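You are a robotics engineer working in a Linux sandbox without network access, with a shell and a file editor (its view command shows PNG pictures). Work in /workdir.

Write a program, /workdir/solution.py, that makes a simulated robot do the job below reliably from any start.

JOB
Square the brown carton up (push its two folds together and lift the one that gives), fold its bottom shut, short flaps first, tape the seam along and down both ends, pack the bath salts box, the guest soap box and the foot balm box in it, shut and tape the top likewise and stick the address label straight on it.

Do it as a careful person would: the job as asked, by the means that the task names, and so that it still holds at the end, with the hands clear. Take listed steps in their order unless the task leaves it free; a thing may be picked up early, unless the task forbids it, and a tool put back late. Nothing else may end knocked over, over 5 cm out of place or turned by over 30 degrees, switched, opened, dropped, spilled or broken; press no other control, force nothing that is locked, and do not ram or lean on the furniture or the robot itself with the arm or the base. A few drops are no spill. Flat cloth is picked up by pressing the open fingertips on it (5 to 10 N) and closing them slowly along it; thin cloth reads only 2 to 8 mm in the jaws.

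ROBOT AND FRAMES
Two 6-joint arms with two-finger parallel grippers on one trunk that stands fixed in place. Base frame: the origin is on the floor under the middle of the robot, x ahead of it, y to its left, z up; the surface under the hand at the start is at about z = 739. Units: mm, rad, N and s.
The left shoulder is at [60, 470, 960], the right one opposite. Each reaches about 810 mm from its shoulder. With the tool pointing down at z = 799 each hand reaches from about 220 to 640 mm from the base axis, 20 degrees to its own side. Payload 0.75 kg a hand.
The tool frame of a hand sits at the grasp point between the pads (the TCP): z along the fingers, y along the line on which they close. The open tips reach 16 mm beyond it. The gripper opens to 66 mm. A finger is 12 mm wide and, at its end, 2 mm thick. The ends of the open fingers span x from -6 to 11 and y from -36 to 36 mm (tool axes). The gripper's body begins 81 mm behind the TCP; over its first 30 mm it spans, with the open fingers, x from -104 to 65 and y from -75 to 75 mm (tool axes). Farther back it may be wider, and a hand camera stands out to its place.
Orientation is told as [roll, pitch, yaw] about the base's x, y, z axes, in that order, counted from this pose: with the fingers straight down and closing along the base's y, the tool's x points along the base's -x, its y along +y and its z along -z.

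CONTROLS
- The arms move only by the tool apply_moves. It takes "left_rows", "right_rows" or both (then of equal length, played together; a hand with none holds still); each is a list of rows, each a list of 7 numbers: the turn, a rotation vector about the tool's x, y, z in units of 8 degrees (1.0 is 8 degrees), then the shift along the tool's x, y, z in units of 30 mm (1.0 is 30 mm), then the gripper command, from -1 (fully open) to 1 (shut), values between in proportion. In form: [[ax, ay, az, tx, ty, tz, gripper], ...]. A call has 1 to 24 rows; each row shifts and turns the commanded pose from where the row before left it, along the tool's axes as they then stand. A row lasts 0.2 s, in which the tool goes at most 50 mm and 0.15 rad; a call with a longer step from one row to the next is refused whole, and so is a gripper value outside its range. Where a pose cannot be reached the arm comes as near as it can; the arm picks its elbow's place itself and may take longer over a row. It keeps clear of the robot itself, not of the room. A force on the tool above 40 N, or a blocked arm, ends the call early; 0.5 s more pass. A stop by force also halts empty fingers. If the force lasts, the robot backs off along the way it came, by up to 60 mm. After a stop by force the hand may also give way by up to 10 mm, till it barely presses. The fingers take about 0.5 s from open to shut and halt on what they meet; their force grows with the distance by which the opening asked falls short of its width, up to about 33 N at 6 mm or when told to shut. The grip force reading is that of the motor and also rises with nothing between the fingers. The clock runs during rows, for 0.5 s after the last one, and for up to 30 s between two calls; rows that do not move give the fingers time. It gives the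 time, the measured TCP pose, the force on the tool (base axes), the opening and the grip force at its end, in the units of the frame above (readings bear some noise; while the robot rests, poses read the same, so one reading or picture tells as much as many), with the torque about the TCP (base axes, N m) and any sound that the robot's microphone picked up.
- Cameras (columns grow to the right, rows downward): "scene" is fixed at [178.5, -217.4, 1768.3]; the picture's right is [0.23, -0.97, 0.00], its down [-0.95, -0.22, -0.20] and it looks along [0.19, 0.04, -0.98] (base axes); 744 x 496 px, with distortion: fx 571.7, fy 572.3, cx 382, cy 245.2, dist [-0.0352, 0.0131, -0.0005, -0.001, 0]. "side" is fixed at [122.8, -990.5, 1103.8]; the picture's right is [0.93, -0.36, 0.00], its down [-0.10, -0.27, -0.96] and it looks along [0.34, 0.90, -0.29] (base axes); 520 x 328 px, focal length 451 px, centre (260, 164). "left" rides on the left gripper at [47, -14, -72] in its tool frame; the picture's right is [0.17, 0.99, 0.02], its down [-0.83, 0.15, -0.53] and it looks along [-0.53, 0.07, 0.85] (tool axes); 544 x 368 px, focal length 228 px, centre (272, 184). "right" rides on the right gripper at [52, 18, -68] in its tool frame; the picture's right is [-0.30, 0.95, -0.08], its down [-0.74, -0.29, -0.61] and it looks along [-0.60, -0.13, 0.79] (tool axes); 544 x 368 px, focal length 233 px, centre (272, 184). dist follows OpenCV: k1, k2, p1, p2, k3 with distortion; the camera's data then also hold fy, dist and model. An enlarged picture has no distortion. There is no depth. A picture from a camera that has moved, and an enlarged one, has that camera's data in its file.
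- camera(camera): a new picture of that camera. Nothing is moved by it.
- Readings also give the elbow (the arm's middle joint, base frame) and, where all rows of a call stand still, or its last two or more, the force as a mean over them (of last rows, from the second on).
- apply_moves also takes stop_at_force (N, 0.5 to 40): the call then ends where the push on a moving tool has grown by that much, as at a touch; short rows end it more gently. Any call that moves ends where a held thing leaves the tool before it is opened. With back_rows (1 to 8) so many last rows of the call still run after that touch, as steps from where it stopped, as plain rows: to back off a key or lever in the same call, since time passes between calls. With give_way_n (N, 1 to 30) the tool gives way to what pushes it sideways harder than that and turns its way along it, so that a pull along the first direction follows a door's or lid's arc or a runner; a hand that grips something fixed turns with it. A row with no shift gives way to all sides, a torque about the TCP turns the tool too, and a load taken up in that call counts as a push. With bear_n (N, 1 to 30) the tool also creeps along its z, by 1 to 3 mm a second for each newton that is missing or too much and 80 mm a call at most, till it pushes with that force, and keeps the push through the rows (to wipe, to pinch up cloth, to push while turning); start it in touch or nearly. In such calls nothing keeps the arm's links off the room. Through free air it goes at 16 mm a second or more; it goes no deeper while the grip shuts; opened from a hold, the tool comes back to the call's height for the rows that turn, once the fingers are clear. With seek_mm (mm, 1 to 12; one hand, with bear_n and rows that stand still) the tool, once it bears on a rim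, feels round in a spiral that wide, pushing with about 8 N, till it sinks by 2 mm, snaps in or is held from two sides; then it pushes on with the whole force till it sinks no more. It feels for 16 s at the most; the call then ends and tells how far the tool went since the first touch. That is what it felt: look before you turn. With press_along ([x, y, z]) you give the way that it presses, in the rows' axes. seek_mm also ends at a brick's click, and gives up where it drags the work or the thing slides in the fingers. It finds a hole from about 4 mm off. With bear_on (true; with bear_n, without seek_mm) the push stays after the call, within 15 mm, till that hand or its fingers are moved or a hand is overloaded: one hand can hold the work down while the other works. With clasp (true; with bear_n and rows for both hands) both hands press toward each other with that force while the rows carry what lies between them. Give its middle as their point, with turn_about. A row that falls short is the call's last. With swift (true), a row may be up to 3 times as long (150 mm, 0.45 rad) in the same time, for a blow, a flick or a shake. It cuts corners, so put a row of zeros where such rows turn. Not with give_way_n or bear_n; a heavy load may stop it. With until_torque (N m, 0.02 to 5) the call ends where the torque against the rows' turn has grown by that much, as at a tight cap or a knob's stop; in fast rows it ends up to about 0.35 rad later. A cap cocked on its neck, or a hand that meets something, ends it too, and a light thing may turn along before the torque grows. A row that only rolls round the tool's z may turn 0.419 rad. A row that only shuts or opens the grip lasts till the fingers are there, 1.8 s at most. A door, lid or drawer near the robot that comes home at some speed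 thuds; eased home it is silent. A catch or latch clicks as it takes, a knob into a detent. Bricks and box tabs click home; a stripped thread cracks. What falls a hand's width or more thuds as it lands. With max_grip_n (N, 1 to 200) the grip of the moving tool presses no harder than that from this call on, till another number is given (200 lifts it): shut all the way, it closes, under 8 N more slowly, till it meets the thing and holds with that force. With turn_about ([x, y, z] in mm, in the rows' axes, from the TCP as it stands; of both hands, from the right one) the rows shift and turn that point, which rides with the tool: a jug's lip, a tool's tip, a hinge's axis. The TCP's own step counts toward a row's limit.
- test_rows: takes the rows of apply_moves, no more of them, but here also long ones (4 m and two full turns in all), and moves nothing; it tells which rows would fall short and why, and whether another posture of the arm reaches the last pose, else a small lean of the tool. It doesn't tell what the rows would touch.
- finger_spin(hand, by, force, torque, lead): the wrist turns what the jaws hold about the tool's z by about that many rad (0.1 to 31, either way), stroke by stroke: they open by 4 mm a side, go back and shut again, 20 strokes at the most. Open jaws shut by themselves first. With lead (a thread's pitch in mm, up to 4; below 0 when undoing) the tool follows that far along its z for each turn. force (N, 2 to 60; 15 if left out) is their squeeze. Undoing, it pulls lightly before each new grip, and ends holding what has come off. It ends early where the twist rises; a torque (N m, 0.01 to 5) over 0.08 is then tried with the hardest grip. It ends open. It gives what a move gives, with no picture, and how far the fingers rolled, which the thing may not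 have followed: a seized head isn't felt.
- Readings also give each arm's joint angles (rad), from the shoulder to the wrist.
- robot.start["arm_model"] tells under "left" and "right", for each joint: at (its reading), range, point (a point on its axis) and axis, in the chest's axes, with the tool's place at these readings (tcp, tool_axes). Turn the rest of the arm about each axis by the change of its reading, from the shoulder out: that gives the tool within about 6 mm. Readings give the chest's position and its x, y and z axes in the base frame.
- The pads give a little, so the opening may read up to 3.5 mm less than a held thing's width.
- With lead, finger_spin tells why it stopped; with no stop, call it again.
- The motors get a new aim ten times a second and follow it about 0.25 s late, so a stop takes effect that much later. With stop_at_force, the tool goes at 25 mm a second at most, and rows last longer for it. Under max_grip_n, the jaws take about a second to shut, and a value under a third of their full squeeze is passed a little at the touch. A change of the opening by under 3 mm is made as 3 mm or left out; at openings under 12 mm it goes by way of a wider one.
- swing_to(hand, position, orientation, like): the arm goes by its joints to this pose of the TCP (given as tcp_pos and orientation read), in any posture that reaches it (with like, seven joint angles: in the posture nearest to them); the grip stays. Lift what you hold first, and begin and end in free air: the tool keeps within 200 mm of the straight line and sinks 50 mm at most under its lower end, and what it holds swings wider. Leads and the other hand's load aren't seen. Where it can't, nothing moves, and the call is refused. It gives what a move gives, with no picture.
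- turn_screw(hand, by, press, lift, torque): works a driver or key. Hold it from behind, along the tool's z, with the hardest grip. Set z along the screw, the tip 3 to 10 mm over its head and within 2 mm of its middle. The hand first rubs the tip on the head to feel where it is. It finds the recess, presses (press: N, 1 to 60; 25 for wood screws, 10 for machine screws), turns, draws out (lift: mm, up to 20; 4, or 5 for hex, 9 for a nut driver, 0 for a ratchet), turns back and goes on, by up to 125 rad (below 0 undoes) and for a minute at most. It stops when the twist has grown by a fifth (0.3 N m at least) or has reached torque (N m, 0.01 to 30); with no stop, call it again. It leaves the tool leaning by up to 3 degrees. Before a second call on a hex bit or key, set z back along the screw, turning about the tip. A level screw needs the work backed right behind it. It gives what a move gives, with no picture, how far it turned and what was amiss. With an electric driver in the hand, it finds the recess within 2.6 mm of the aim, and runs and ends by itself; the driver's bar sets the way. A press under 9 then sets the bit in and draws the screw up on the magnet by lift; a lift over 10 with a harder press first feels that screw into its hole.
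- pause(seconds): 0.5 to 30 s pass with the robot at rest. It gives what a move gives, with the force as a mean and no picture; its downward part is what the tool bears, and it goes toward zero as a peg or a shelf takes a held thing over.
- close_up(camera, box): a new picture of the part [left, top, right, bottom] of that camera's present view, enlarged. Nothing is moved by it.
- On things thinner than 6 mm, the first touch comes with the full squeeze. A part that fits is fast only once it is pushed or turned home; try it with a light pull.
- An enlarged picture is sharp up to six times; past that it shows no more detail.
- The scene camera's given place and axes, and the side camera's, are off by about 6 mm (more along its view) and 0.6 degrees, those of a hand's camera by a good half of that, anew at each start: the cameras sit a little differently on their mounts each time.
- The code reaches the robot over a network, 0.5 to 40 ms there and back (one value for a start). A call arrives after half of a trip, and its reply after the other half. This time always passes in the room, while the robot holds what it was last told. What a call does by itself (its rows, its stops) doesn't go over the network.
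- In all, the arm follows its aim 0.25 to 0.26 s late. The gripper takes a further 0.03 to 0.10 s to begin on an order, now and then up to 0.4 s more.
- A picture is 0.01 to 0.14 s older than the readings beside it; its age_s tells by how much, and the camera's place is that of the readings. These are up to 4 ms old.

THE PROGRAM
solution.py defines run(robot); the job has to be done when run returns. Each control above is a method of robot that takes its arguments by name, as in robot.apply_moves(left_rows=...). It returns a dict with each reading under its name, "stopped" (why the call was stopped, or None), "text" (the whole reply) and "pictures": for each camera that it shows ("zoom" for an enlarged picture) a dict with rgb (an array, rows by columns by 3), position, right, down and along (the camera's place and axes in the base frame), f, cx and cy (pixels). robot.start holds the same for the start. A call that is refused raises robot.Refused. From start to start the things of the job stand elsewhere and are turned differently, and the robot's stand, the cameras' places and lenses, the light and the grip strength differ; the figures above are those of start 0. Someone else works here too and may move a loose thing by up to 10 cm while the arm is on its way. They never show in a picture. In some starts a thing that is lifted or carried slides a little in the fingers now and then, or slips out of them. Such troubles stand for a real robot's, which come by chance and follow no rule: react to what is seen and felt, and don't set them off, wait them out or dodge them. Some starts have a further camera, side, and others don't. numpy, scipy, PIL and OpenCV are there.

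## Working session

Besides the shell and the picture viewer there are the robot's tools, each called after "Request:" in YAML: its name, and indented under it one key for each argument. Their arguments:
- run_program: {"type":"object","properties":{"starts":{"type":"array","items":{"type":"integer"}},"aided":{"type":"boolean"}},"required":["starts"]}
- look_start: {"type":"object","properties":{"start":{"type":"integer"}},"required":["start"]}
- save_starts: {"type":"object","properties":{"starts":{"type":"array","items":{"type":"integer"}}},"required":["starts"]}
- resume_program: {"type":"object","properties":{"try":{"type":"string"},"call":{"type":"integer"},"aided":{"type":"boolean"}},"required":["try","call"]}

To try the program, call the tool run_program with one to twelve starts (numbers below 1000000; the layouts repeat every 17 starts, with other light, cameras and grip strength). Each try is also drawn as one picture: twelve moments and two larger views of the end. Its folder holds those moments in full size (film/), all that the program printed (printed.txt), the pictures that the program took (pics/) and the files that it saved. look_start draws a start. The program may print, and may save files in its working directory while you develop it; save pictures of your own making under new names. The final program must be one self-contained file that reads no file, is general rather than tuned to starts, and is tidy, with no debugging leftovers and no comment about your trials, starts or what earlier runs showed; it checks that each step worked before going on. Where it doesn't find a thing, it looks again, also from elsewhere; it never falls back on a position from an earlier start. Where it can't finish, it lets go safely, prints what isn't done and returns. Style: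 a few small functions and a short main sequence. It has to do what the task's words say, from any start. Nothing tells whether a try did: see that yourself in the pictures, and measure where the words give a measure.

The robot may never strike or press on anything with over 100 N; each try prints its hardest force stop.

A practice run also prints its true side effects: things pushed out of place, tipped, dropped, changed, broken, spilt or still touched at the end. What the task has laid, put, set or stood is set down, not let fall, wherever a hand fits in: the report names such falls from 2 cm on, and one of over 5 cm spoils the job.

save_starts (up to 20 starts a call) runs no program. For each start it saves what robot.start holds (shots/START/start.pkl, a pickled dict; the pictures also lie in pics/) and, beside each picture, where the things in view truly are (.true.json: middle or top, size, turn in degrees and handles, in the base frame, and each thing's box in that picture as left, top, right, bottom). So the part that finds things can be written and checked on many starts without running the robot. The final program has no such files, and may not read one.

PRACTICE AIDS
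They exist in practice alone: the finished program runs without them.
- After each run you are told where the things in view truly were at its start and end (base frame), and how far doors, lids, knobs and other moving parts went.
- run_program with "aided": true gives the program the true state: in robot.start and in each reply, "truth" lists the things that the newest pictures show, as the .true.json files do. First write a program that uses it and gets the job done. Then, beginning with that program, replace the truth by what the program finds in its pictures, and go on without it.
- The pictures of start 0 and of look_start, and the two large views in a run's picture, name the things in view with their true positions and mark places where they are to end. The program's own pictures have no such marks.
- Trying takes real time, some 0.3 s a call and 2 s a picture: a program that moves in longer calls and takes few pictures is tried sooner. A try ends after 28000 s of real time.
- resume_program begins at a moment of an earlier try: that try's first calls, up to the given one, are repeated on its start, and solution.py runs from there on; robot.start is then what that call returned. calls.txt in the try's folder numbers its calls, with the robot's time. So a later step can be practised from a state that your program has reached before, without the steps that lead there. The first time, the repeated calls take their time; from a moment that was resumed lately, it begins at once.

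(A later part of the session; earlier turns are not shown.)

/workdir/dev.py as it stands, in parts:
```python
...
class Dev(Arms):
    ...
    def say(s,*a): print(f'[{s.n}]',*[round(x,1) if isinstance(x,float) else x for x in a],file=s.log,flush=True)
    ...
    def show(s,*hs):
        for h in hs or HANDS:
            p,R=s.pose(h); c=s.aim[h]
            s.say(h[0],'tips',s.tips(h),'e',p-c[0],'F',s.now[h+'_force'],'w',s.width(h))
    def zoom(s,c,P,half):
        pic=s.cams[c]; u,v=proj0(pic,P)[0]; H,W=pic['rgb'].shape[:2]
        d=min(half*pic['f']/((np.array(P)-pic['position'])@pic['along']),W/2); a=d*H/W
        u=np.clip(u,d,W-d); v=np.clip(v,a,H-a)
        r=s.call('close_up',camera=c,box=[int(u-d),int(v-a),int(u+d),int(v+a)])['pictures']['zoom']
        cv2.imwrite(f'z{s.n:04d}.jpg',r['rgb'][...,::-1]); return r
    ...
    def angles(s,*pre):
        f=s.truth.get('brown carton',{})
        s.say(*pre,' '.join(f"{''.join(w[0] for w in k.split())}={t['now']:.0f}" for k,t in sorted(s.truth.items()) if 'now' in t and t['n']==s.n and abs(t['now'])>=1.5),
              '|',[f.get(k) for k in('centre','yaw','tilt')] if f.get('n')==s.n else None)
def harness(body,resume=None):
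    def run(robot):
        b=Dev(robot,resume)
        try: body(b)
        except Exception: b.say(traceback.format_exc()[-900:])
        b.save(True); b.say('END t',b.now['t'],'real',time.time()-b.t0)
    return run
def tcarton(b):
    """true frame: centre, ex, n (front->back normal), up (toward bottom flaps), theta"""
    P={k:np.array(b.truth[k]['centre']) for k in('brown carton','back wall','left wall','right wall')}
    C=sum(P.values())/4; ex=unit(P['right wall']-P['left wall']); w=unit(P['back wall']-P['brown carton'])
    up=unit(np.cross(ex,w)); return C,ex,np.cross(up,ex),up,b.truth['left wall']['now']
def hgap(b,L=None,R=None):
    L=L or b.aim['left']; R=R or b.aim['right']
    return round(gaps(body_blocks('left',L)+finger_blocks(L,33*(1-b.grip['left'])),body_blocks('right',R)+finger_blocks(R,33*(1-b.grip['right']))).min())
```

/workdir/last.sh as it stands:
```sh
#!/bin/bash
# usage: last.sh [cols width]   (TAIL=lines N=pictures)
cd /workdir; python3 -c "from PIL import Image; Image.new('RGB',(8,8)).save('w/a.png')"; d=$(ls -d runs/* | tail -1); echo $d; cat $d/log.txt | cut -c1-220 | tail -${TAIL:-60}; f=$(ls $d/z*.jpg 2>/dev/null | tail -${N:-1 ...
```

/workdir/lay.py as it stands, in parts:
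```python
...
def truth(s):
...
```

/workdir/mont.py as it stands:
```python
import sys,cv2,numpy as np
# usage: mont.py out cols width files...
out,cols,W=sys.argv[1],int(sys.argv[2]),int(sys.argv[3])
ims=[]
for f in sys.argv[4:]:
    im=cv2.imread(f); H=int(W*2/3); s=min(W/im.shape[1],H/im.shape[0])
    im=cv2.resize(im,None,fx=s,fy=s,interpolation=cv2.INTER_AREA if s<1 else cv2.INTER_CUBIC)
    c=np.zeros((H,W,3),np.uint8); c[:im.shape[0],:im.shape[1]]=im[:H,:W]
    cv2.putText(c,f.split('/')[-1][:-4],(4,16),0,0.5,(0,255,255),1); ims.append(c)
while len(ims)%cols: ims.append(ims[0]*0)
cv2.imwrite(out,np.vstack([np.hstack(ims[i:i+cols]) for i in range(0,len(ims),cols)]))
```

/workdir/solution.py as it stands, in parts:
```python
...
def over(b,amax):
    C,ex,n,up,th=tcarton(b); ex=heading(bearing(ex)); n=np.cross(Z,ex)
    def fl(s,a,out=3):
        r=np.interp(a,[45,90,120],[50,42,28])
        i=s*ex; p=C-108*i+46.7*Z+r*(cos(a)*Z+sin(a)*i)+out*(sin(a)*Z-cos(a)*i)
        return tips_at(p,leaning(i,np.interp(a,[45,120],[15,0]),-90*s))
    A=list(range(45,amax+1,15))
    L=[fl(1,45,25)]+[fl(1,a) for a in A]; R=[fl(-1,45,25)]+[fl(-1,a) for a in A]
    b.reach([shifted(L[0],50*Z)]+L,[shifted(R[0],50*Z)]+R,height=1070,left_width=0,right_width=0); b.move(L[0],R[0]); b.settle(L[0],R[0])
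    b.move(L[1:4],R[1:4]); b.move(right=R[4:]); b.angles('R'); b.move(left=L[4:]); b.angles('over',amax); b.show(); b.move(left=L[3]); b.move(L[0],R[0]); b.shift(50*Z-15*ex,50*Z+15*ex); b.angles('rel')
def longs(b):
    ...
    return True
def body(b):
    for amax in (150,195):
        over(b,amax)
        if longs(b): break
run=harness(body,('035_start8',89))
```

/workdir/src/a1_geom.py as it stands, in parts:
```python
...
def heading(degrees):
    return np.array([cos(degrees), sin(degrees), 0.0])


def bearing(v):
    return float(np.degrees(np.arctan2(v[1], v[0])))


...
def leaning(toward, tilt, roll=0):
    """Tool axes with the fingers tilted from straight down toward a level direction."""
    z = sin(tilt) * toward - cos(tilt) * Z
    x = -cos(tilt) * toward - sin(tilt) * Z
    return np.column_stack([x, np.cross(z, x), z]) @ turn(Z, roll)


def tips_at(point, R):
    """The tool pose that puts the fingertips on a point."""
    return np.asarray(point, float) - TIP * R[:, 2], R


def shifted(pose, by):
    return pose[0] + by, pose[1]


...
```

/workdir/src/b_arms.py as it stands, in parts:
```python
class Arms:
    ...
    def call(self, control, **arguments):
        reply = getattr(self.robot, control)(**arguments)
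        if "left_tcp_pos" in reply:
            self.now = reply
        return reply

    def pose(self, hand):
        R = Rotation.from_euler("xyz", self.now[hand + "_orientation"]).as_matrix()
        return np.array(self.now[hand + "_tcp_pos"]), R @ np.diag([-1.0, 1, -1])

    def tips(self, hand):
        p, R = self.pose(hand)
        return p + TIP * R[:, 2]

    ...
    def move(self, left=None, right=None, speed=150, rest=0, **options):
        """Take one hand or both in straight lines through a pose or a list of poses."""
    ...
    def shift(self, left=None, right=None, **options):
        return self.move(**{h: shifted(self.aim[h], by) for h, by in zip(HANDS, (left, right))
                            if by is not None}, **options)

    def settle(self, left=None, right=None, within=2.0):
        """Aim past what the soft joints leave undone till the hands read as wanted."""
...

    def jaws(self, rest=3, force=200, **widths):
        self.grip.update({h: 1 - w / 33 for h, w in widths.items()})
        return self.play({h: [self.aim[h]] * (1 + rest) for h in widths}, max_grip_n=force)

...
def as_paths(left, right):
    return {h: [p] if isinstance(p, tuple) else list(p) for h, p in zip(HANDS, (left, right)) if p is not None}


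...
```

Request:
resume_program:
  try: "035_start8"
  call: 89
  aided: true

```text
start 8: the program ran to its end; ended at 170 s after 20 calls; force stops 0; side effects: none; picture: runs/038_start8/film.png
truly, at the start (base frame, mm): brown carton middle [495.0, -66.0, 741.0], turned -76.0 degrees; bath salts box middle [458.0, 141.0, 758.0], turned -160.0 degrees; brown carton inside top [451.0, -77.0, 818.0], turned -76.0 degrees; guest soap box middle [328.0, 153.0, 754.0], turned -63.0 degrees; foot balm box middle [361.0, 325.0, 756.0], turned 5.0 degrees; address label middle [503.0, 329.0, 814.0], turned -91.0 degrees; brown carton front bottom flap middle [408.0, -88.0, 741.0], turned to 0.0 degrees (shut 90.0, open 0.0); brown carton left bottom flap middle [404.0, -53.0, 747.0], turned to 0.0 degrees (shut 90.0, open 0.0); brown carton back bottom flap middle [445.0, -233.0, 750.0], turned to 0.0 degrees (shut 90.0, open 0.0); brown carton left wall middle [486.0, -32.0, 747.0], turned to 2.0 degrees (shut 90.0, open 0.0); label feeder middle [529.0, 328.0, 777.0], turned -91.0 degrees; brown carton back wall middle [531.0, -212.0, 750.0], turned to 178.0 degrees (shut 90.0, open 0.0); brown carton right bottom flap middle [457.0, -266.0, 744.0], turned to -0.0 degrees (shut 90.0, open 0.0); brown carton right wall middle [540.0, -246.0, 744.0], turned to 2.0 degrees (shut 90.0, open 0.0); brown carton left top flap middle [569.0, -11.0, 747.0], turned to 0.0 degrees (shut 90.0, open 0.0); brown carton front top flap middle [581.0, -45.0, 741.0], turned to 0.0 degrees (shut 90.0, open 0.0)
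truly, at the end (base frame, mm): brown carton middle [375.0, -134.0, 866.0], turned -50.0 degrees; bath salts box middle [458.0, 141.0, 758.0], turned -160.0 degrees; brown carton inside top [434.0, -85.0, 910.0], turned -50.0 degrees; guest soap box middle [328.0, 153.0, 754.0], turned -63.0 degrees; foot balm box middle [361.0, 325.0, 756.0], turned 5.0 degrees; address label middle [503.0, 329.0, 814.0], turned -91.0 degrees; brown carton front bottom flap middle [376.0, -134.0, 955.0], turned to 1.2 degrees (shut 90.0, open 0.0); brown carton back bottom flap middle [494.0, -39.0, 955.0], turned to 1.5 degrees (shut 90.0, open 0.0); brown carton left bottom flap middle [386.0, -30.0, 921.0], turned to 77.5 degrees (shut 90.0, open 0.0); brown carton back wall middle [495.0, -38.0, 866.0], turned to 91.6 degrees (shut 90.0, open 0.0); brown carton right bottom flap middle [486.0, -144.0, 928.0], turned to 65.7 degrees (shut 90.0, open 0.0); brown carton left wall middle [363.0, -1.0, 866.0], turned to 88.4 degrees (shut 90.0, open 0.0); brown carton right wall middle [507.0, -172.0, 866.0], turned to 88.4 degrees (shut 90.0, open 0.0); brown carton front top flap middle [376.0, -134.0, 777.0], turned to 1.2 degrees (shut 90.0, open 0.0); brown carton back top flap middle [495.0, -38.0, 777.0], turned to 0.4 degrees (shut 90.0, open 0.0); brown carton left top flap middle [363.0, -1.0, 781.0], turned to 0.0 degrees (shut 90.0, open 0.0)
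truly, parts that move: brown carton front bottom flap turns from 90 (shut) to 0 (open) degrees: 0 at the start, -1.5 to 8.2 on the way, 1.2 at the end; brown carton left bottom flap turns from 90 (shut) to 0 (open) degrees: 0 at the start, 0 to 152.3 on the way, 77.5 at the end; brown carton back bottom flap turns from 90 (shut) to 0 (open) degrees: 0 at the start, -1.5 to 6.4 on the way, 1.5 at the end; brown carton left wall turns from 90 (shut) to 0 (open) degrees: 2 at the start, 2 to 89.8 on the way, 88.4 at the end; brown carton back wall turns from 90 (shut) to 0 (open) degrees: 178 at the start, 90.2 to 178 on the way, 91.6 at the end; brown carton right bottom flap turns from 90 (shut) to 0 (open) degrees: -0 at the start, -0 to 117.9 on the way, 65.7 at the end; brown carton right wall turns from 90 (shut) to 0 (open) degrees: 2 at the start, 2 to 89.8 on the way, 88.4 at the end; brown carton left top flap turns from 90 (shut) to 0 (open) degrees: 0 at the start, 0 to 0 on the way, 0 at the end
```

```bash
cd /workdir && ./last.sh 1 600
```

```text
runs/038_start8
[96] R bbf=-2 bw=93 fbf=-2 lbf=71 lw=87 rbf=117 rw=87 | [[355.0, -124.0, 867.0], -53.0, 90]
[97] over 150 bbf=-2 bw=93 fbf=-2 lbf=152 lw=87 rbf=118 rw=87 | [[355.0, -125.0, 866.0], -52.0, 90]
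[97] l tips [359.   -1.6 886.8] e [ 3.3 -1.3 -3.2] F [8.3, -11.7, 4.7] w 0.0
[97] r tips [ 461.2 -136.   895.2] e [-5.3  9.2  5.2] F [-1.3, 2.2, 5.3] w 0.0
[100] rel bbf=-2 bw=93 fbf=-2 lbf=78 lw=87 rbf=66 rw=87 | [[359.0, -134.0, 866.0], -53.0, 90]
[106] cmd 15 bbf=5 btf=2 bw=91 fbf=8 lbf=78 lw=89 rbf=66 rw=89 | [[364.0, -144.0, 869.0], -50.0, 91]
[107] cmd 30 bbf=6 btf=10 bw=90 fbf=7 lbf=78 lw=90 rbf=66 rw=90 | [[377.0, -137.0, 867.0], -50.0, 91]
[107] l tips [489.4 -28.4 957. ] e [52.3 38.2 -2.2] F [15.3, 3.0, 6.5] w 0.0
[107] r tips [ 372.4 -124.6  962.5] e [-11.9  -6.2  -9. ] F [-14.6, -13.6, 1.8] w 65.9
[109] Traceback (most recent call last):
  File "/workdir/dev.py", line 48, in run
    try: body(b)
         ~~~~^^^
  File "solution.py", line 32, in body
    over(b,amax)
    ~~~~^^^^^^^^
  File "solution.py", line 12, in over
    b.reach([shifted(L[0],50*Z)]+L,[shifted(R[0],50*Z)]+R,height=1070,left_width=0,right_width=0); b.move(L[0],R[0]); b.settle(L[0],R[0])
    ~~~~~~~^^^^^^^^^^^^^^^^^^^^^^^^^^^^^^^^^^^^^^^^^^^^^^^^^^^^^^^^^^^^^^^^^^^^^^^^^^^^^^^^^^^^^^
  File "/workdir/src/b_arms.py", line 96, in reach
    raise Failed(f"the {hand} hand cannot reach {path[0][0].round()}")
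dev.Failed: the left hand cannot reach [ 374.  -14. 1031.]

[109] END t 169.7 real 26.4
```

View /workdir/w/a.png

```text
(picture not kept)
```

```bash
cd /workdir && python3 - <<'E'
s=open('solution.py').read()
s=s[:s.index('def body')]+'''def body(b):
    L,R=b.aim['left'],b.aim['right']; ex=heading(-52)
    for t in (3,10,30):
        b.call('pause',seconds=t); b.shift(0*Z,0*Z); b.angles('held',t)
        b.shift(22*Z+10*ex,22*Z-10*ex); b.shift(25*Z,25*Z); b.angles('rel')
        if t<30: b.shift(-25*Z+5*ex,-25*Z-5*ex); b.move(L,R)
    b.shift(80*Z-10*ex,80*Z+10*ex); b.call('pause',seconds=10); b.shift(0*Z,0*Z); b.angles('later')
    longs(b)
run=harness(body,('038_start8',97))
'''
open('solution.py','w').write(s)
E
python3 dry.py
```

```text
DRY limit left [360.  -6. 980.] [-58.  50.  31.  -0.  99. -95.] -180
DRY limit left [ 358.   -3. 1006.] [-58.  50.  31.  -0.  99. -95.] -180
DRY limit left [ 356.   -0. 1033.] [-58.  50.  31.  -0.  99. -95.] -180
DRY limit left [ 356.   -0. 1033.] [-58.  50.  31.  -0.  99. -95.] -180
DRY limit left [357.  -2. 997.] [-58.  50.  31.  -0.  99. -95.] -180
dry ok
```

Request:
resume_program:
  try: "038_start8"
  call: 97
  aided: true

```text
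start 8: the program ran to its end; ended at 234 s after 29 calls; force stops 0; side effects: none; picture: runs/039_start8/film.png
truly, at the start (base frame, mm): brown carton middle [495.0, -66.0, 741.0], turned -76.0 degrees; bath salts box middle [458.0, 141.0, 758.0], turned -160.0 degrees; brown carton inside top [451.0, -77.0, 818.0], turned -76.0 degrees; guest soap box middle [328.0, 153.0, 754.0], turned -63.0 degrees; foot balm box middle [361.0, 325.0, 756.0], turned 5.0 degrees; address label middle [503.0, 329.0, 814.0], turned -91.0 degrees; brown carton front bottom flap middle [408.0, -88.0, 741.0], turned to 0.0 degrees (shut 90.0, open 0.0); brown carton left bottom flap middle [404.0, -53.0, 747.0], turned to 0.0 degrees (shut 90.0, open 0.0); brown carton back bottom flap middle [445.0, -233.0, 750.0], turned to 0.0 degrees (shut 90.0, open 0.0); brown carton left wall middle [486.0, -32.0, 747.0], turned to 2.0 degrees (shut 90.0, open 0.0); label feeder middle [529.0, 328.0, 777.0], turned -91.0 degrees; brown carton back wall middle [531.0, -212.0, 750.0], turned to 178.0 degrees (shut 90.0, open 0.0); brown carton right bottom flap middle [457.0, -266.0, 744.0], turned to -0.0 degrees (shut 90.0, open 0.0); brown carton right wall middle [540.0, -246.0, 744.0], turned to 2.0 degrees (shut 90.0, open 0.0); brown carton left top flap middle [569.0, -11.0, 747.0], turned to 0.0 degrees (shut 90.0, open 0.0); brown carton front top flap middle [581.0, -45.0, 741.0], turned to 0.0 degrees (shut 90.0, open 0.0)
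truly, at the end (base frame, mm): brown carton middle [366.0, -129.0, 866.0], turned -50.0 degrees; bath salts box middle [458.0, 141.0, 758.0], turned -160.0 degrees; brown carton inside top [425.0, -80.0, 910.0], turned -50.0 degrees; guest soap box middle [328.0, 153.0, 754.0], turned -63.0 degrees; foot balm box middle [361.0, 325.0, 756.0], turned 5.0 degrees; address label middle [503.0, 329.0, 814.0], turned -91.0 degrees; brown carton front bottom flap middle [367.0, -129.0, 955.0], turned to 1.3 degrees (shut 90.0, open 0.0); brown carton back bottom flap middle [485.0, -34.0, 954.0], turned to 1.5 degrees (shut 90.0, open 0.0); brown carton left bottom flap middle [378.0, -26.0, 910.0], turned to 94.4 degrees (shut 90.0, open 0.0); brown carton back wall middle [486.0, -33.0, 866.0], turned to 91.7 degrees (shut 90.0, open 0.0); brown carton right bottom flap middle [475.0, -138.0, 923.0], turned to 74.1 degrees (shut 90.0, open 0.0); brown carton left wall middle [354.0, 4.0, 866.0], turned to 88.3 degrees (shut 90.0, open 0.0); brown carton right wall middle [498.0, -167.0, 866.0], turned to 88.3 degrees (shut 90.0, open 0.0); brown carton front top flap middle [367.0, -129.0, 777.0], turned to 1.2 degrees (shut 90.0, open 0.0); brown carton back top flap middle [486.0, -34.0, 777.0], turned to 0.3 degrees (shut 90.0, open 0.0); brown carton left top flap middle [354.0, 4.0, 781.0], turned to 0.0 degrees (shut 90.0, open 0.0)
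truly, parts that move: brown carton front bottom flap turns from 90 (shut) to 0 (open) degrees: 0 at the start, -1.5 to 12.5 on the way, 1.3 at the end; brown carton left bottom flap turns from 90 (shut) to 0 (open) degrees: 0 at the start, 0 to 156.1 on the way, 94.4 at the end; brown carton back bottom flap turns from 90 (shut) to 0 (open) degrees: 0 at the start, -1.5 to 8.1 on the way, 1.5 at the end; brown carton left wall turns from 90 (shut) to 0 (open) degrees: 2 at the start, 2 to 89.3 on the way, 88.3 at the end; brown carton back wall turns from 90 (shut) to 0 (open) degrees: 178 at the start, 90.7 to 178 on the way, 91.7 at the end; brown carton right bottom flap turns from 90 (shut) to 0 (open) degrees: -0 at the start, -0 to 123.4 on the way, 74.1 at the end; brown carton right wall turns from 90 (shut) to 0 (open) degrees: 2 at the start, 2 to 89.3 on the way, 88.3 at the end; brown carton left top flap turns from 90 (shut) to 0 (open) degrees: 0 at the start, 0 to 0 on the way, 0 at the end
```

```bash
cd /workdir && ./last.sh 1 600
```

```text
runs/039_start8
[99] held 3 bbf=-2 bw=93 fbf=-2 lbf=154 lw=87 rbf=118 rw=87 | [[355.0, -125.0, 866.0], -52.0, 90]
[101] rel bbf=-2 bw=92 fbf=-2 lbf=90 lw=88 rbf=79 rw=88 | [[353.0, -127.0, 866.0], -53.0, 90]
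[105] held 10 bw=93 lbf=156 lw=87 rbf=123 rw=87 | [[354.0, -125.0, 866.0], -53.0, 90]
[107] rel bw=92 lbf=94 lw=88 rbf=78 rw=88 | [[353.0, -128.0, 866.0], -53.0, 90]
[111] held 30 btf=2 bw=93 lbf=156 lw=87 rbf=121 rw=87 | [[354.0, -126.0, 866.0], -52.0, 90]
[113] rel bw=92 lbf=95 lw=88 rbf=82 rw=88 | [[352.0, -129.0, 866.0], -53.0, 90]
[114] STOP ['left hand out of reach, approached as far as the arm can: row 2 (row 2: the arm is stretched; short by 14.0 mm and 0.0 rad)']
[116] later bw=92 lbf=95 lw=88 rbf=74 rw=88 | [[352.0, -129.0, 866.0], -53.0, 90]
[123] cmd 15 bbf=8 btf=3 bw=91 fbf=12 lbf=94 lw=89 rbf=74 rw=89 | [[356.0, -139.0, 867.0], -50.0, 90]
[124] cmd 30 bbf=8 btf=9 bw=91 fbf=12 lbf=94 lw=89 rbf=74 rw=89 | [[366.0, -132.0, 870.0], -50.0, 92]
[124] l tips [481.2 -25.8 953.9] e [51.1 35.7 -5.4] F [16.0, 2.2, 5.2] w 0.0
[124] r tips [ 367.5 -117.9  964.6] e [-9.8 -5.  -6.9] F [-13.4, -12.6, 3.2] w 65.9
[126] END t 234.2 real 86.7
```

View /workdir/w/a.png

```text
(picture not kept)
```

```bash
cd /workdir && python3 - <<'E'
s=open('solution.py').read()
s=s[:s.index('def body')]+'''def body(b):
    ex=heading(-52)
    for k in range(6):
        b.shift(right=-3*Z+2*ex); b.angles('deeper')
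        if b.truth['right bottom flap']['now']>132: break
    b.show(); b.call('pause',seconds=6)
    b.shift(22*Z+10*ex,22*Z-10*ex); b.shift(25*Z,30*Z); b.angles('rel')
    b.shift(40*Z-30*ex,80*Z+10*ex); b.angles('later')
    if not longs(b):
        over(b,180); longs(b)
run=harness(body,('038_start8',97))
'''
s=s.replace("b.angles('over',amax);","b.shift(right=-10*Z); b.call('pause',seconds=5); b.shift(0*Z); b.angles('over',amax);").replace("[15,0]),-90*s","[20,8 if s>0 else 0]),-90*s")
open('solution.py','w').write(s)
E
python3 dry.py | tail -3
```

```text
dry ok
```

Request:
resume_program:
  try: "038_start8"
  call: 97
  aided: true

```text
start 8: the program ran to its end; ended at 180 s after 19 calls; force stops 1, the hardest at 43 N; side effects: gift carton front bottom is still touched; gift carton back bottom is still touched; picture: runs/040_start8/film.png
truly, at the start (base frame, mm): brown carton middle [495.0, -66.0, 741.0], turned -76.0 degrees; bath salts box middle [458.0, 141.0, 758.0], turned -160.0 degrees; brown carton inside top [451.0, -77.0, 818.0], turned -76.0 degrees; guest soap box middle [328.0, 153.0, 754.0], turned -63.0 degrees; foot balm box middle [361.0, 325.0, 756.0], turned 5.0 degrees; address label middle [503.0, 329.0, 814.0], turned -91.0 degrees; brown carton front bottom flap middle [408.0, -88.0, 741.0], turned to 0.0 degrees (shut 90.0, open 0.0); brown carton left bottom flap middle [404.0, -53.0, 747.0], turned to 0.0 degrees (shut 90.0, open 0.0); brown carton back bottom flap middle [445.0, -233.0, 750.0], turned to 0.0 degrees (shut 90.0, open 0.0); brown carton left wall middle [486.0, -32.0, 747.0], turned to 2.0 degrees (shut 90.0, open 0.0); label feeder middle [529.0, 328.0, 777.0], turned -91.0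 degrees; brown carton back wall middle [531.0, -212.0, 750.0], turned to 178.0 degrees (shut 90.0, open 0.0); brown carton right bottom flap middle [457.0, -266.0, 744.0], turned to -0.0 degrees (shut 90.0, open 0.0); brown carton right wall middle [540.0, -246.0, 744.0], turned to 2.0 degrees (shut 90.0, open 0.0); brown carton left top flap middle [569.0, -11.0, 747.0], turned to 0.0 degrees (shut 90.0, open 0.0); brown carton front top flap middle [581.0, -45.0, 741.0], turned to 0.0 degrees (shut 90.0, open 0.0)
truly, at the end (base frame, mm): brown carton middle [381.0, -123.0, 866.0], turned -50.0 degrees; bath salts box middle [458.0, 141.0, 758.0], turned -160.0 degrees; brown carton inside top [440.0, -73.0, 908.0], turned -50.0 degrees; guest soap box middle [328.0, 153.0, 754.0], turned -63.0 degrees; foot balm box middle [361.0, 325.0, 756.0], turned 5.0 degrees; address label middle [503.0, 329.0, 814.0], turned -91.0 degrees; brown carton back bottom flap middle [501.0, -29.0, 950.0], turned to 4.7 degrees (shut 90.0, open 0.0); brown carton front bottom flap middle [398.0, -108.0, 948.0], turned to 33.0 degrees (shut 90.0, open 0.0); brown carton back wall middle [502.0, -28.0, 862.0], turned to 92.1 degrees (shut 90.0, open 0.0); brown carton left bottom flap middle [394.0, -19.0, 909.0], turned to 92.8 degrees (shut 90.0, open 0.0); brown carton right bottom flap middle [491.0, -131.0, 916.0], turned to 82.0 degrees (shut 90.0, open 0.0); brown carton left wall middle [369.0, 10.0, 864.0], turned to 87.9 degrees (shut 90.0, open 0.0); brown carton right wall middle [513.0, -161.0, 864.0], turned to 87.9 degrees (shut 90.0, open 0.0); brown carton back top flap middle [491.0, -37.0, 775.0], turned to 18.5 degrees (shut 90.0, open 0.0); brown carton front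 top flap middle [378.0, -126.0, 777.0], turned to -2.4 degrees (shut 90.0, open 0.0); brown carton left top flap middle [368.0, 9.0, 779.0], turned to -0.2 degrees (shut 90.0, open 0.0)
truly, parts that move: brown carton front bottom flap turns from 90 (shut) to 0 (open) degrees: 0 at the start, -1.5 to 33 on the way, 33 at the end; brown carton left bottom flap turns from 90 (shut) to 0 (open) degrees: 0 at the start, 0 to 154.1 on the way, 92.8 at the end; brown carton back bottom flap turns from 90 (shut) to 0 (open) degrees: 0 at the start, -1.5 to 10.7 on the way, 4.7 at the end; brown carton left wall turns from 90 (shut) to 0 (open) degrees: 2 at the start, 2 to 88.9 on the way, 87.9 at the end; brown carton back wall turns from 90 (shut) to 0 (open) degrees: 178 at the start, 91.1 to 178 on the way, 92.1 at the end; brown carton right bottom flap turns from 90 (shut) to 0 (open) degrees: -0 at the start, -0 to 133.6 on the way, 82 at the end; brown carton right wall turns from 90 (shut) to 0 (open) degrees: 2 at the start, 2 to 88.9 on the way, 87.9 at the end; brown carton left top flap turns from 90 (shut) to 0 (open) degrees: 0 at the start, -0.2 to 0 on the way, -0.2 at the end
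```

```bash
cd /workdir && ./last.sh 1 600
```

```text
runs/040_start8
[98] deeper bbf=-2 bw=93 fbf=-2 lbf=154 lw=87 rbf=122 rw=87 | [[355.0, -125.0, 866.0], -52.0, 90]
[99] deeper bbf=-2 bw=93 fbf=-2 lbf=154 lw=87 rbf=127 rw=87 | [[355.0, -125.0, 866.0], -52.0, 90]
[100] deeper bbf=-2 bw=93 fbf=-2 lbf=154 lw=87 rbf=133 rw=87 | [[355.0, -125.0, 866.0], -52.0, 90]
[100] l tips [358.9  -1.4 886. ] e [ 3.3 -1.1 -4. ] F [8.0, -10.9, 3.9] w 0.0
[100] r tips [ 464.6 -140.7  886.8] e [-5.7  9.3  5.8] F [-0.8, 3.1, 6.4] w 0.0
[103] rel bw=93 lbf=93 lw=87 rbf=89 rw=87 | [[357.0, -134.0, 866.0], -52.0, 90]
[104] later bw=93 lbf=93 lw=87 rbf=80 rw=87 | [[357.0, -134.0, 866.0], -52.0, 90]
[111] cmd 15 bbf=8 btf=2 bw=91 fbf=12 lbf=93 lw=89 rbf=80 rw=89 | [[361.0, -144.0, 868.0], -49.0, 91]
[112] cmd 30 bbf=11 btf=8 bw=91 fbf=22 lbf=93 lw=89 rbf=80 rw=89 | [[366.0, -140.0, 866.0], -49.0, 90]
[113] cmd 45 bbf=9 btf=15 bw=92 fbf=26 ftf=-2 lbf=93 lw=88 rbf=80 rw=88 | [[373.0, -132.0, 866.0], -49.0, 91]
[114] cmd 60 bbf=8 btf=19 bw=92 fbf=29 ftf=-5 lbf=93 lw=88 rbf=81 rw=88 | [[377.0, -128.0, 865.0], -49.0, 91]
[115] cmd 75 bbf=8 btf=19 bw=92 fbf=31 ftf=-4 lbf=93 lw=88 rbf=82 rw=88 | [[381.0, -124.0, 865.0], -50.0, 91]
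[116] STOP ['stopped in row 1 (right hand): the force on the tool passed its limit at 43 N (the readings are from after the stop); the commanded pose is now the measured one']
[116] Traceback (most recent call last):
  File "/workdir/dev.py", line 48, in run
    try: body(b)
         ~~~~^^^
  File "solution.py", line 38, in body
    if not longs(b):
           ~~~~~^^^
  File "solution.py", line 25, in longs
    assert b.move(L[k],R[k],speed=80); b.angles('cmd',A[k-1])
           ~~~~~~^^^^^^^^^^^^^^^^^^^^
AssertionError

[116] END t 180.1 real 30.8
```

View /workdir/w/a.png

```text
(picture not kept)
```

```bash
cd /workdir && sed -i "s/range(6):/range(9):/; s/>132: break/>146: break/" solution.py
```

```text
(no output)
```

Request:
resume_program:
  try: "038_start8"
  call: 97
  aided: true

```text
start 8: the program ran to its end; ended at 181 s after 21 calls; force stops 0; side effects: gift carton back bottom is still touched; gift carton front bottom is still touched; picture: runs/041_start8/film.png
truly, at the start (base frame, mm): brown carton middle [495.0, -66.0, 741.0], turned -76.0 degrees; bath salts box middle [458.0, 141.0, 758.0], turned -160.0 degrees; brown carton inside top [451.0, -77.0, 818.0], turned -76.0 degrees; guest soap box middle [328.0, 153.0, 754.0], turned -63.0 degrees; foot balm box middle [361.0, 325.0, 756.0], turned 5.0 degrees; address label middle [503.0, 329.0, 814.0], turned -91.0 degrees; brown carton front bottom flap middle [408.0, -88.0, 741.0], turned to 0.0 degrees (shut 90.0, open 0.0); brown carton left bottom flap middle [404.0, -53.0, 747.0], turned to 0.0 degrees (shut 90.0, open 0.0); brown carton back bottom flap middle [445.0, -233.0, 750.0], turned to 0.0 degrees (shut 90.0, open 0.0); brown carton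 left wall middle [486.0, -32.0, 747.0], turned to 2.0 degrees (shut 90.0, open 0.0); label feeder middle [529.0, 328.0, 777.0], turned -91.0 degrees; brown carton back wall middle [531.0, -212.0, 750.0], turned to 178.0 degrees (shut 90.0, open 0.0); brown carton right bottom flap middle [457.0, -266.0, 744.0], turned to -0.0 degrees (shut 90.0, open 0.0); brown carton right wall middle [540.0, -246.0, 744.0], turned to 2.0 degrees (shut 90.0, open 0.0); brown carton left top flap middle [569.0, -11.0, 747.0], turned to 0.0 degrees (shut 90.0, open 0.0); brown carton front top flap middle [581.0, -45.0, 741.0], turned to 0.0 degrees (shut 90.0, open 0.0)
truly, at the end (base frame, mm): brown carton middle [361.0, -156.0, 865.0], turned -49.0 degrees; bath salts box middle [458.0, 141.0, 758.0], turned -160.0 degrees; brown carton inside top [419.0, -106.0, 910.0], turned -49.0 degrees; guest soap box middle [328.0, 153.0, 754.0], turned -63.0 degrees; foot balm box middle [361.0, 325.0, 756.0], turned 5.0 degrees; address label middle [503.0, 329.0, 814.0], turned -91.0 degrees; brown carton front bottom flap middle [390.0, -131.0, 916.0], turned to 90.4 degrees (shut 90.0, open 0.0); brown carton back bottom flap middle [476.0, -66.0, 954.0], turned to 11.1 degrees (shut 90.0, open 0.0); brown carton back wall middle [482.0, -61.0, 866.0], turned to 92.6 degrees (shut 90.0, open 0.0); brown carton right bottom flap middle [471.0, -163.0, 911.0], turned to 91.6 degrees (shut 90.0, open 0.0); brown carton left bottom flap middle [372.0, -54.0, 910.0], turned to 93.4 degrees (shut 90.0, open 0.0); brown carton right wall middle [495.0, -193.0, 865.0], turned to 87.4 degrees (shut 90.0, open 0.0); brown carton left wall middle [349.0, -24.0, 865.0], turned to 87.4 degrees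 (shut 90.0, open 0.0); brown carton back top flap middle [483.0, -60.0, 777.0], turned to -2.2 degrees (shut 90.0, open 0.0); brown carton front top flap middle [365.0, -153.0, 777.0], turned to 7.5 degrees (shut 90.0, open 0.0); brown carton right top flap middle [495.0, -193.0, 780.0], turned to -0.0 degrees (shut 90.0, open 0.0)
truly, parts that move: brown carton front bottom flap turns from 90 (shut) to 0 (open) degrees: 0 at the start, -1.5 to 90.4 on the way, 90.4 at the end; brown carton left bottom flap turns from 90 (shut) to 0 (open) degrees: 0 at the start, 0 to 154.1 on the way, 93.4 at the end; brown carton back bottom flap turns from 90 (shut) to 0 (open) degrees: 0 at the start, -1.5 to 11.1 on the way, 11.1 at the end; brown carton left wall turns from 90 (shut) to 0 (open) degrees: 2 at the start, 2 to 87.6 on the way, 87.4 at the end; brown carton back wall turns from 90 (shut) to 0 (open) degrees: 178 at the start, 92.4 to 178 on the way, 92.6 at the end; brown carton right bottom flap turns from 90 (shut) to 0 (open) degrees: -0 at the start, -0 to 148.2 on the way, 91.6 at the end; brown carton right wall turns from 90 (shut) to 0 (open) degrees: 2 at the start, 2 to 87.6 on the way, 87.4 at the end; brown carton left top flap turns from 90 (shut) to 0 (open) degrees: 0 at the start, 0 to 0 on the way, 0 at the end
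```

```bash
cd /workdir && ./last.sh 1 600
```

```text
runs/041_start8
[98] deeper bbf=-2 bw=93 fbf=-2 lbf=154 lw=87 rbf=122 rw=87 | [[355.0, -125.0, 866.0], -52.0, 90]
[99] deeper bbf=-2 bw=93 fbf=-2 lbf=154 lw=87 rbf=127 rw=87 | [[355.0, -125.0, 866.0], -52.0, 90]
[100] deeper bbf=-2 bw=93 fbf=-2 lbf=154 lw=87 rbf=133 rw=87 | [[355.0, -125.0, 866.0], -52.0, 90]
[101] deeper bbf=-2 bw=93 fbf=-2 lbf=154 lw=87 rbf=137 rw=87 | [[355.0, -125.0, 866.0], -52.0, 90]
[102] deeper bbf=-2 bw=93 fbf=-2 lbf=154 lw=87 rbf=143 rw=87 | [[355.0, -125.0, 866.0], -52.0, 90]
[103] deeper bbf=-2 bw=93 fbf=-2 lbf=154 lw=87 rbf=147 rw=87 | [[355.0, -125.0, 866.0], -52.0, 90]
[103] l tips [358.8  -1.4 885.9] e [ 3.2 -1.1 -4.1] F [7.4, -11.8, 3.9] w 0.0
[103] r tips [ 468.  -145.2  877.4] e [-6.   9.6  5.4] F [0.3, 2.4, 4.4] w 0.0
[106] rel bbf=-2 bw=93 lbf=93 lw=87 rbf=99 rw=87 | [[363.0, -144.0, 866.0], -52.0, 90]
[107] later bbf=-2 bw=93 lbf=93 lw=87 rbf=95 rw=87 | [[363.0, -144.0, 866.0], -52.0, 90]
[111] cmd 15 bbf=8 btf=2 bw=93 fbf=13 lbf=93 lw=87 rbf=94 rw=87 | [[366.0, -152.0, 866.0], -49.0, 90]
[112] cmd 30 bbf=10 btf=4 bw=93 fbf=26 lbf=93 lw=87 rbf=94 rw=87 | [[368.0, -150.0, 866.0], -49.0, 90]
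[113] cmd 45 bbf=11 btf=3 bw=93 fbf=45 ftf=2 lbf=93 lw=87 rbf=92 rw=87 | [[367.0, -151.0, 866.0], -49.0, 90]
[114] cmd 60 bbf=10 btf=3 bw=93 fbf=64 ftf=3 lbf=93 lw=87 rbf=92 rw=87 | [[367.0, -151.0, 866.0], -49.0, 90]
[115] cmd 75 bbf=11 bw=93 fbf=79 ftf=6 lbf=93 lw=87 rbf=92 rw=87 | [[363.0, -155.0, 865.0], -49.0, 90]
[116] cmd 90 bbf=11 btf=-2 bw=93 fbf=90 ftf=8 lbf=93 lw=87 rbf=92 rw=87 | [[361.0, -156.0, 865.0], -49.0, 90]
[117] cmd 105 bbf=11 btf=-2 bw=93 fbf=90 ftf=8 lbf=93 lw=87 rbf=92 rw=87 | [[361.0, -156.0, 865.0], -49.0, 90]
[117] l tips [479.7 -52.4 923.7] e [36.6 22.  19.4] F [6.0, 7.0, 14.5] w 0.0
[117] r tips [ 404.8 -110.8  928.7] e [ 0.7  5.6 21.2] F [-5.5, -4.1, 17.9] w 65.9
[118] END t 181.0 real 31.1
```

View /workdir/w/a.png

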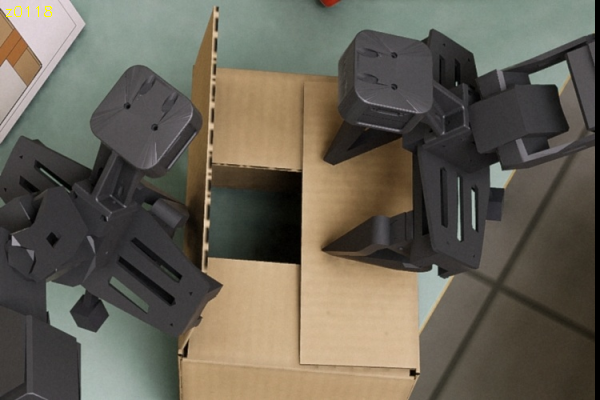

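```bash
cd /workdir && grep -n -A14 "def gunpose" ex.py; python3 - <<'E'
s=open('/workdir/src/b_arms.py').read()
s=s.replace('''    def jaws(''','''    def leading(self, hand, pose):
        """A pose plus the lead by which the aim now runs ahead of the hand."""
        p, R = self.pose(hand)
        return pose[0] + self.aim[hand][0] - p, self.aim[hand][1] @ R.T @ pose[1]

    def track(self, left=None, right=None, speed=100):
        """Follow paths under load, pose by pose, making up for what the joints give."""
        paths = as_paths(left, right)
        return all(self.move(**{h: self.leading(h, pose) for h, pose in zip(paths, poses)}, speed=speed)
                   for poses in zip(*paths.values()))

    def jaws(''')
open('/workdir/src/b_arms.py','w').write(s)
E
cat > solution.py <<'E'
import sys
sys.path.insert(0,'/workdir')
from dev import *
def body(b):
    C,ex,n,up,th=tcarton(b); ex=heading(bearing(ex)); n=np.cross(Z,ex); RL=leaning(heading(-92),45,0)
    def fl(a,out=3):
        i=-n; p=C-75*i+50.5*Z+60*(cos(a)*Z+sin(a)*i)+out*(sin(a)*Z-cos(a)*i)
        return tips_at(p-25*ex,RL)
    b.move(left=shifted(b.pose('left'),25*n),right=shifted(b.aim['right'],50*ex-8*n-8*Z)); b.move(left=fl(0,20)); b.settle(left=fl(0,20)); b.angles()
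    for a in (0,12,24,36,48,60,72,84,92):
        assert b.track(left=fl(a)); b.angles(a,hgap(b,b.pose('left'),b.pose('right'))); b.show('left')
    b.call('pause',seconds=5)
    b.grip['left']=-1.; b.move(left=tips_at(C+54*Z-25*ex-30*Z,RL),rest=3); b.angles(); b.show()
    p=b.tips('left'); b.shift(left=-n*((p-C)@n)); b.shift(right=60*Z-60*n+30*ex); b.angles(); b.show('left')
    b.zoom('scene',C+60*Z,200); b.say(b.truth.keys())
run=harness(body,('041_start8',117))
E
ALL=1 python3 dry.py | grep -v tips | cut -c1-600; python3 -c "
import lay; t=lay.truth(8); print([(k,v) for k,v in t.items() if 'tape' in k])"
```

```text
110:def gunpose(P,u,a,beta,rol=(192,-37,0)):
111-    xg=-Z*np.cos(rad(a))-u*np.sin(rad(a)); yg=-u*np.cos(rad(a))+Z*np.sin(rad(a)); G=np.column_stack([xg,yg,np.cross(xg,yg)])
112-    return np.array(P,float)-G@rol,G@tilted(X,rad(beta))
113-def gun(b):
114-    t=b.truth.get('red tape gun',{}); b.say('gun',t.get('n'),t.get('centre'),t.get('yaw'),t.get('tilt'),t.get('handles'))
115-def tip(P,R): return np.array(P,float)-16*R[:,2],R
116-def tippos(b,h): p,R=b.pose(h); return p+16*R[:,2]
117-def flat_frame(b):
118-    t=b.truth['brown carton'] if 'brown carton' in b.truth else None
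119-    i=b.truth['inside']; ex=az(i['yaw']); ey=np.cross(Z,ex)
120-    o=np.array(t['centre']) if t else np.array(i['top'])+45*ey-77*Z
121-    return o-2*Z,ex,ey
[119]  | None
[120] 0 101  | None
[121] 12 90  | None
[122] 24 78  | None
[123] 36 66  | None
[124] 48 54  | None
[125] 60 44  | None
[126] 72 38  | None
[127] 84 33  | None
[128] 92 36  | None
[130]  | None
[132]  | None
[133] dict_keys(['brown carton', 'bath salts box', 'inside', 'guest soap box', 'foot balm box', 'address label', 'front bottom flap', 'left bottom flap', 'back bottom flap', 'left wall', 'label feeder', 'back wall', 'right bottom flap', 'right wall', 'left top flap', 'front top flap', 'back top flap', 'red tape gun', 'right top flap'])
[133] END t 181.0 real 0.0

[]
```

Request:
resume_program:
  try: "041_start8"
  call: 117
  aided: true

```text
start 8: the program ran to its end; ended at 203 s after 20 calls; force stops 0; side effects: gift carton front bottom is still touched; gift carton back bottom is still touched; picture: runs/042_start8/film.png
truly, at the start (base frame, mm): brown carton middle [495.0, -66.0, 741.0], turned -76.0 degrees; bath salts box middle [458.0, 141.0, 758.0], turned -160.0 degrees; brown carton inside top [451.0, -77.0, 818.0], turned -76.0 degrees; guest soap box middle [328.0, 153.0, 754.0], turned -63.0 degrees; foot balm box middle [361.0, 325.0, 756.0], turned 5.0 degrees; address label middle [503.0, 329.0, 814.0], turned -91.0 degrees; brown carton front bottom flap middle [408.0, -88.0, 741.0], turned to 0.0 degrees (shut 90.0, open 0.0); brown carton left bottom flap middle [404.0, -53.0, 747.0], turned to 0.0 degrees (shut 90.0, open 0.0); brown carton back bottom flap middle [445.0, -233.0, 750.0], turned to 0.0 degrees (shut 90.0, open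 0.0); brown carton left wall middle [486.0, -32.0, 747.0], turned to 2.0 degrees (shut 90.0, open 0.0); label feeder middle [529.0, 328.0, 777.0], turned -91.0 degrees; brown carton back wall middle [531.0, -212.0, 750.0], turned to 178.0 degrees (shut 90.0, open 0.0); brown carton right bottom flap middle [457.0, -266.0, 744.0], turned to -0.0 degrees (shut 90.0, open 0.0); brown carton right wall middle [540.0, -246.0, 744.0], turned to 2.0 degrees (shut 90.0, open 0.0); brown carton left top flap middle [569.0, -11.0, 747.0], turned to 0.0 degrees (shut 90.0, open 0.0); brown carton front top flap middle [581.0, -45.0, 741.0], turned to 0.0 degrees (shut 90.0, open 0.0)
truly, at the end (base frame, mm): brown carton middle [408.0, -154.0, 865.0], turned -65.0 degrees; bath salts box middle [458.0, 141.0, 758.0], turned -160.0 degrees; brown carton inside top [479.0, -121.0, 909.0], turned -65.0 degrees; guest soap box middle [328.0, 153.0, 754.0], turned -63.0 degrees; foot balm box middle [361.0, 325.0, 756.0], turned 5.0 degrees; address label middle [503.0, 329.0, 814.0], turned -91.0 degrees; brown carton front bottom flap middle [444.0, -138.0, 915.0], turned to 90.3 degrees (shut 90.0, open 0.0); brown carton left bottom flap middle [447.0, -51.0, 909.0], turned to 93.2 degrees (shut 90.0, open 0.0); brown carton left wall middle [429.0, -17.0, 864.0], turned to 92.4 degrees (shut 90.0, open 0.0); brown carton back bottom flap middle [514.0, -98.0, 929.0], turned to 67.7 degrees (shut 90.0, open 0.0); brown carton right bottom flap middle [507.0, -186.0, 911.0], turned to 90.8 degrees (shut 90.0, open 0.0); brown carton right wall middle [524.0, -220.0, 864.0], turned to 92.4 degrees (shut 90.0, open 0.0); brown carton back wall middle [545.0, -83.0, 863.0],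 turned to 87.6 degrees (shut 90.0, open 0.0); brown carton front top flap middle [405.0, -156.0, 777.0], turned to -4.3 degrees (shut 90.0, open 0.0); brown carton left top flap middle [427.0, -17.0, 779.0], turned to -1.4 degrees (shut 90.0, open 0.0); brown carton back top flap middle [534.0, -88.0, 776.0], turned to 15.3 degrees (shut 90.0, open 0.0)
truly, parts that move: brown carton front bottom flap turns from 90 (shut) to 0 (open) degrees: 0 at the start, -1.5 to 90.4 on the way, 90.3 at the end; brown carton left bottom flap turns from 90 (shut) to 0 (open) degrees: 0 at the start, 0 to 154.1 on the way, 93.2 at the end; brown carton back bottom flap turns from 90 (shut) to 0 (open) degrees: 0 at the start, -1.5 to 67.9 on the way, 67.7 at the end; brown carton left wall turns from 90 (shut) to 0 (open) degrees: 2 at the start, 2 to 92.4 on the way, 92.4 at the end; brown carton back wall turns from 90 (shut) to 0 (open) degrees: 178 at the start, 87.6 to 178 on the way, 87.6 at the end; brown carton right bottom flap turns from 90 (shut) to 0 (open) degrees: -0 at the start, -0 to 148.2 on the way, 90.8 at the end; brown carton right wall turns from 90 (shut) to 0 (open) degrees: 2 at the start, 2 to 92.4 on the way, 92.4 at the end; brown carton left top flap turns from 90 (shut) to 0 (open) degrees: 0 at the start, -1.4 to 0 on the way, -1.4 at the end
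```

```bash
cd /workdir && ./last.sh 1 600
```

```text
runs/042_start8
[123] bbf=-2 bw=88 fbf=90 ftf=5 lbf=93 lw=92 rbf=94 rw=92 | [[380.0, -175.0, 865.0], -48.0, 90]
[124] 0 84 bbf=2 bw=88 fbf=90 ftf=5 lbf=93 lw=92 rbf=94 rw=92 | [[380.0, -175.0, 865.0], -48.0, 90]
[124] l tips [466.3 -36.7 974.6] e [  5.3   1.9 -19. ] F [6.6, -5.9, -0.6] w 0.0
[125] 12 82 bbf=5 bw=88 fbf=90 ftf=5 lbf=93 lw=92 rbf=94 rw=92 | [[380.0, -175.0, 865.0], -48.0, 90]
[125] l tips [464.5 -39.4 975.5] e [ 14.6   9.2 -18.5] F [11.9, -7.8, -1.0] w 0.0
[126] 24 76 bbf=11 bw=88 fbf=90 ftf=5 lbf=93 lw=92 rbf=94 rw=92 | [[379.0, -175.0, 865.0], -48.0, 90]
[126] l tips [459.3 -45.  975. ] e [ 27.7  18.9 -15.3] F [9.7, -1.7, 1.0] w 0.0
[127] 36 61 bbf=25 bw=88 fbf=90 ftf=6 lbf=93 lw=92 rbf=94 rw=92 | [[379.0, -175.0, 865.0], -48.0, 90]
[127] l tips [448.4 -55.6 970.2] e [ 38.4  25.4 -11.2] F [6.3, 3.1, 1.4] w 0.0
[128] 48 43 bbf=42 btf=-2 bw=88 fbf=90 ftf=6 lbf=93 lw=92 rbf=94 rw=92 | [[379.0, -176.0, 865.0], -48.0, 90]
[128] l tips [433.1 -67.8 967.5] e [41.4 26.1 -1.9] F [1.8, 8.4, 1.7] w 0.0
[129] 60 13 bbf=60 bw=88 fbf=90 ftf=6 lbf=93 lw=92 rbf=94 rw=92 | [[379.0, -176.0, 865.0], -48.0, 90]
[129] l tips [406.9 -88.3 955.9] e [24.5 11.6  5.4] F [1.4, 1.5, 5.2] w 0.0
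[130] 72 -6 bbf=44 bw=88 fbf=90 ftf=6 lbf=93 lw=92 rbf=94 rw=92 | [[379.0, -175.0, 865.0], -48.0, 90]
[130] l tips [ 378.4 -103.9  948.2] e [-15.9 -14.9  16.3] F [1.0, -8.1, 10.4] w 0.0
[131] 84 6 bbf=61 bw=88 fbf=90 ftf=-3 lbf=93 lw=92 rbf=94 rw=92 | [[388.0, -167.0, 866.0], -48.0, 90]
[131] l tips [ 380.8 -102.2  930.6] e [-51.5 -37.7  21.8] F [-7.6, -6.2, 12.0] w 0.0
[132] 92 15 bbf=67 bw=88 fbf=90 ftf=-10 lbf=93 lw=92 rbf=94 rw=92 | [[405.0, -157.0, 864.0], -51.0, 91]
[132] l tips [403.6 -94.9 921.6] e [-64.2 -52.6  26.6] F [-16.2, -0.7, 14.3] w 0.0
[134] bbf=68 bw=88 fbf=90 ftf=-8 lbf=93 lw=92 rbf=91 rtf=2 rw=92 | [[413.0, -152.0, 865.0], -64.0, 91]
[134] l tips [405.8 -98.5 918.9] e [ 0.2 -8.4 29.1] F [-0.8, -0.2, 15.6] w 65.3
[134] r tips [ 441.3 -151.3  927.3] e [10.1  8.  27.4] F [3.6, 4.1, 17.7] w 65.9
[136] bbf=68 btf=15 bw=88 fbf=90 ftf=-4 lbf=93 lw=92 rbf=91 rw=92 | [[408.0, -154.0, 865.0], -65.0, 91]
[136] l tips [ 400.8 -102.   919.4] e [ -8.9 -15.5  29.6] F [1.5, -5.1, 15.8] w 65.9
[137] dict_keys(['brown carton', 'bath salts box', 'inside', 'guest soap box', 'foot balm box', 'address label', 'front bottom flap', 'left bottom flap', 'back bottom flap', 'left wall', 'label feeder', 'back wall', 'rig
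[137] END t 203.3 real 29.0
```

View /workdir/w/a.png

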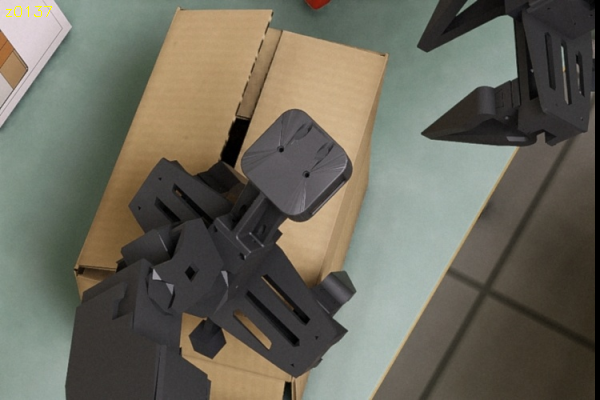

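```bash
cd /workdir
cat > solution.py <<'E'
import sys
sys.path.insert(0,'/workdir')
from dev import *
def body(b):
    C,ex,n,up,th=tcarton(b); ex=heading(bearing(ex)); n=np.cross(Z,ex); RL=leaning(heading(-92),45,0); F=np.array([ex,n,Z])
    def rep(t): b.angles(t,F@(b.tips('left')-C),F@(b.tips('right')-C),F@b.now['left_force'])
    b.move(left=tips_at(C+60*Z-25*ex+5*n,RL),speed=60); rep(1)
    b.move(left=tips_at(C+25*Z-25*ex+14*n,RL),speed=60); rep(2)
    b.call('pause',seconds=5); b.zoom('scene',C+60*Z,200)
    for k in range(3):
        y=(b.tips('left')-C)@n
        b.grip['left']=max(-1,1-(k+1)*1.); b.shift(left=-n*np.clip(y,-14,14),rest=2); rep('open')
    b.shift(right=60*Z-60*n+30*ex); rep('free')
    b.zoom('scene',C+60*Z,200); b.say(b.truth['red tape gun'])
run=harness(body,('042_start8',128))
E
python3 dry.py; nproc
```

```text
dry ok
2
```

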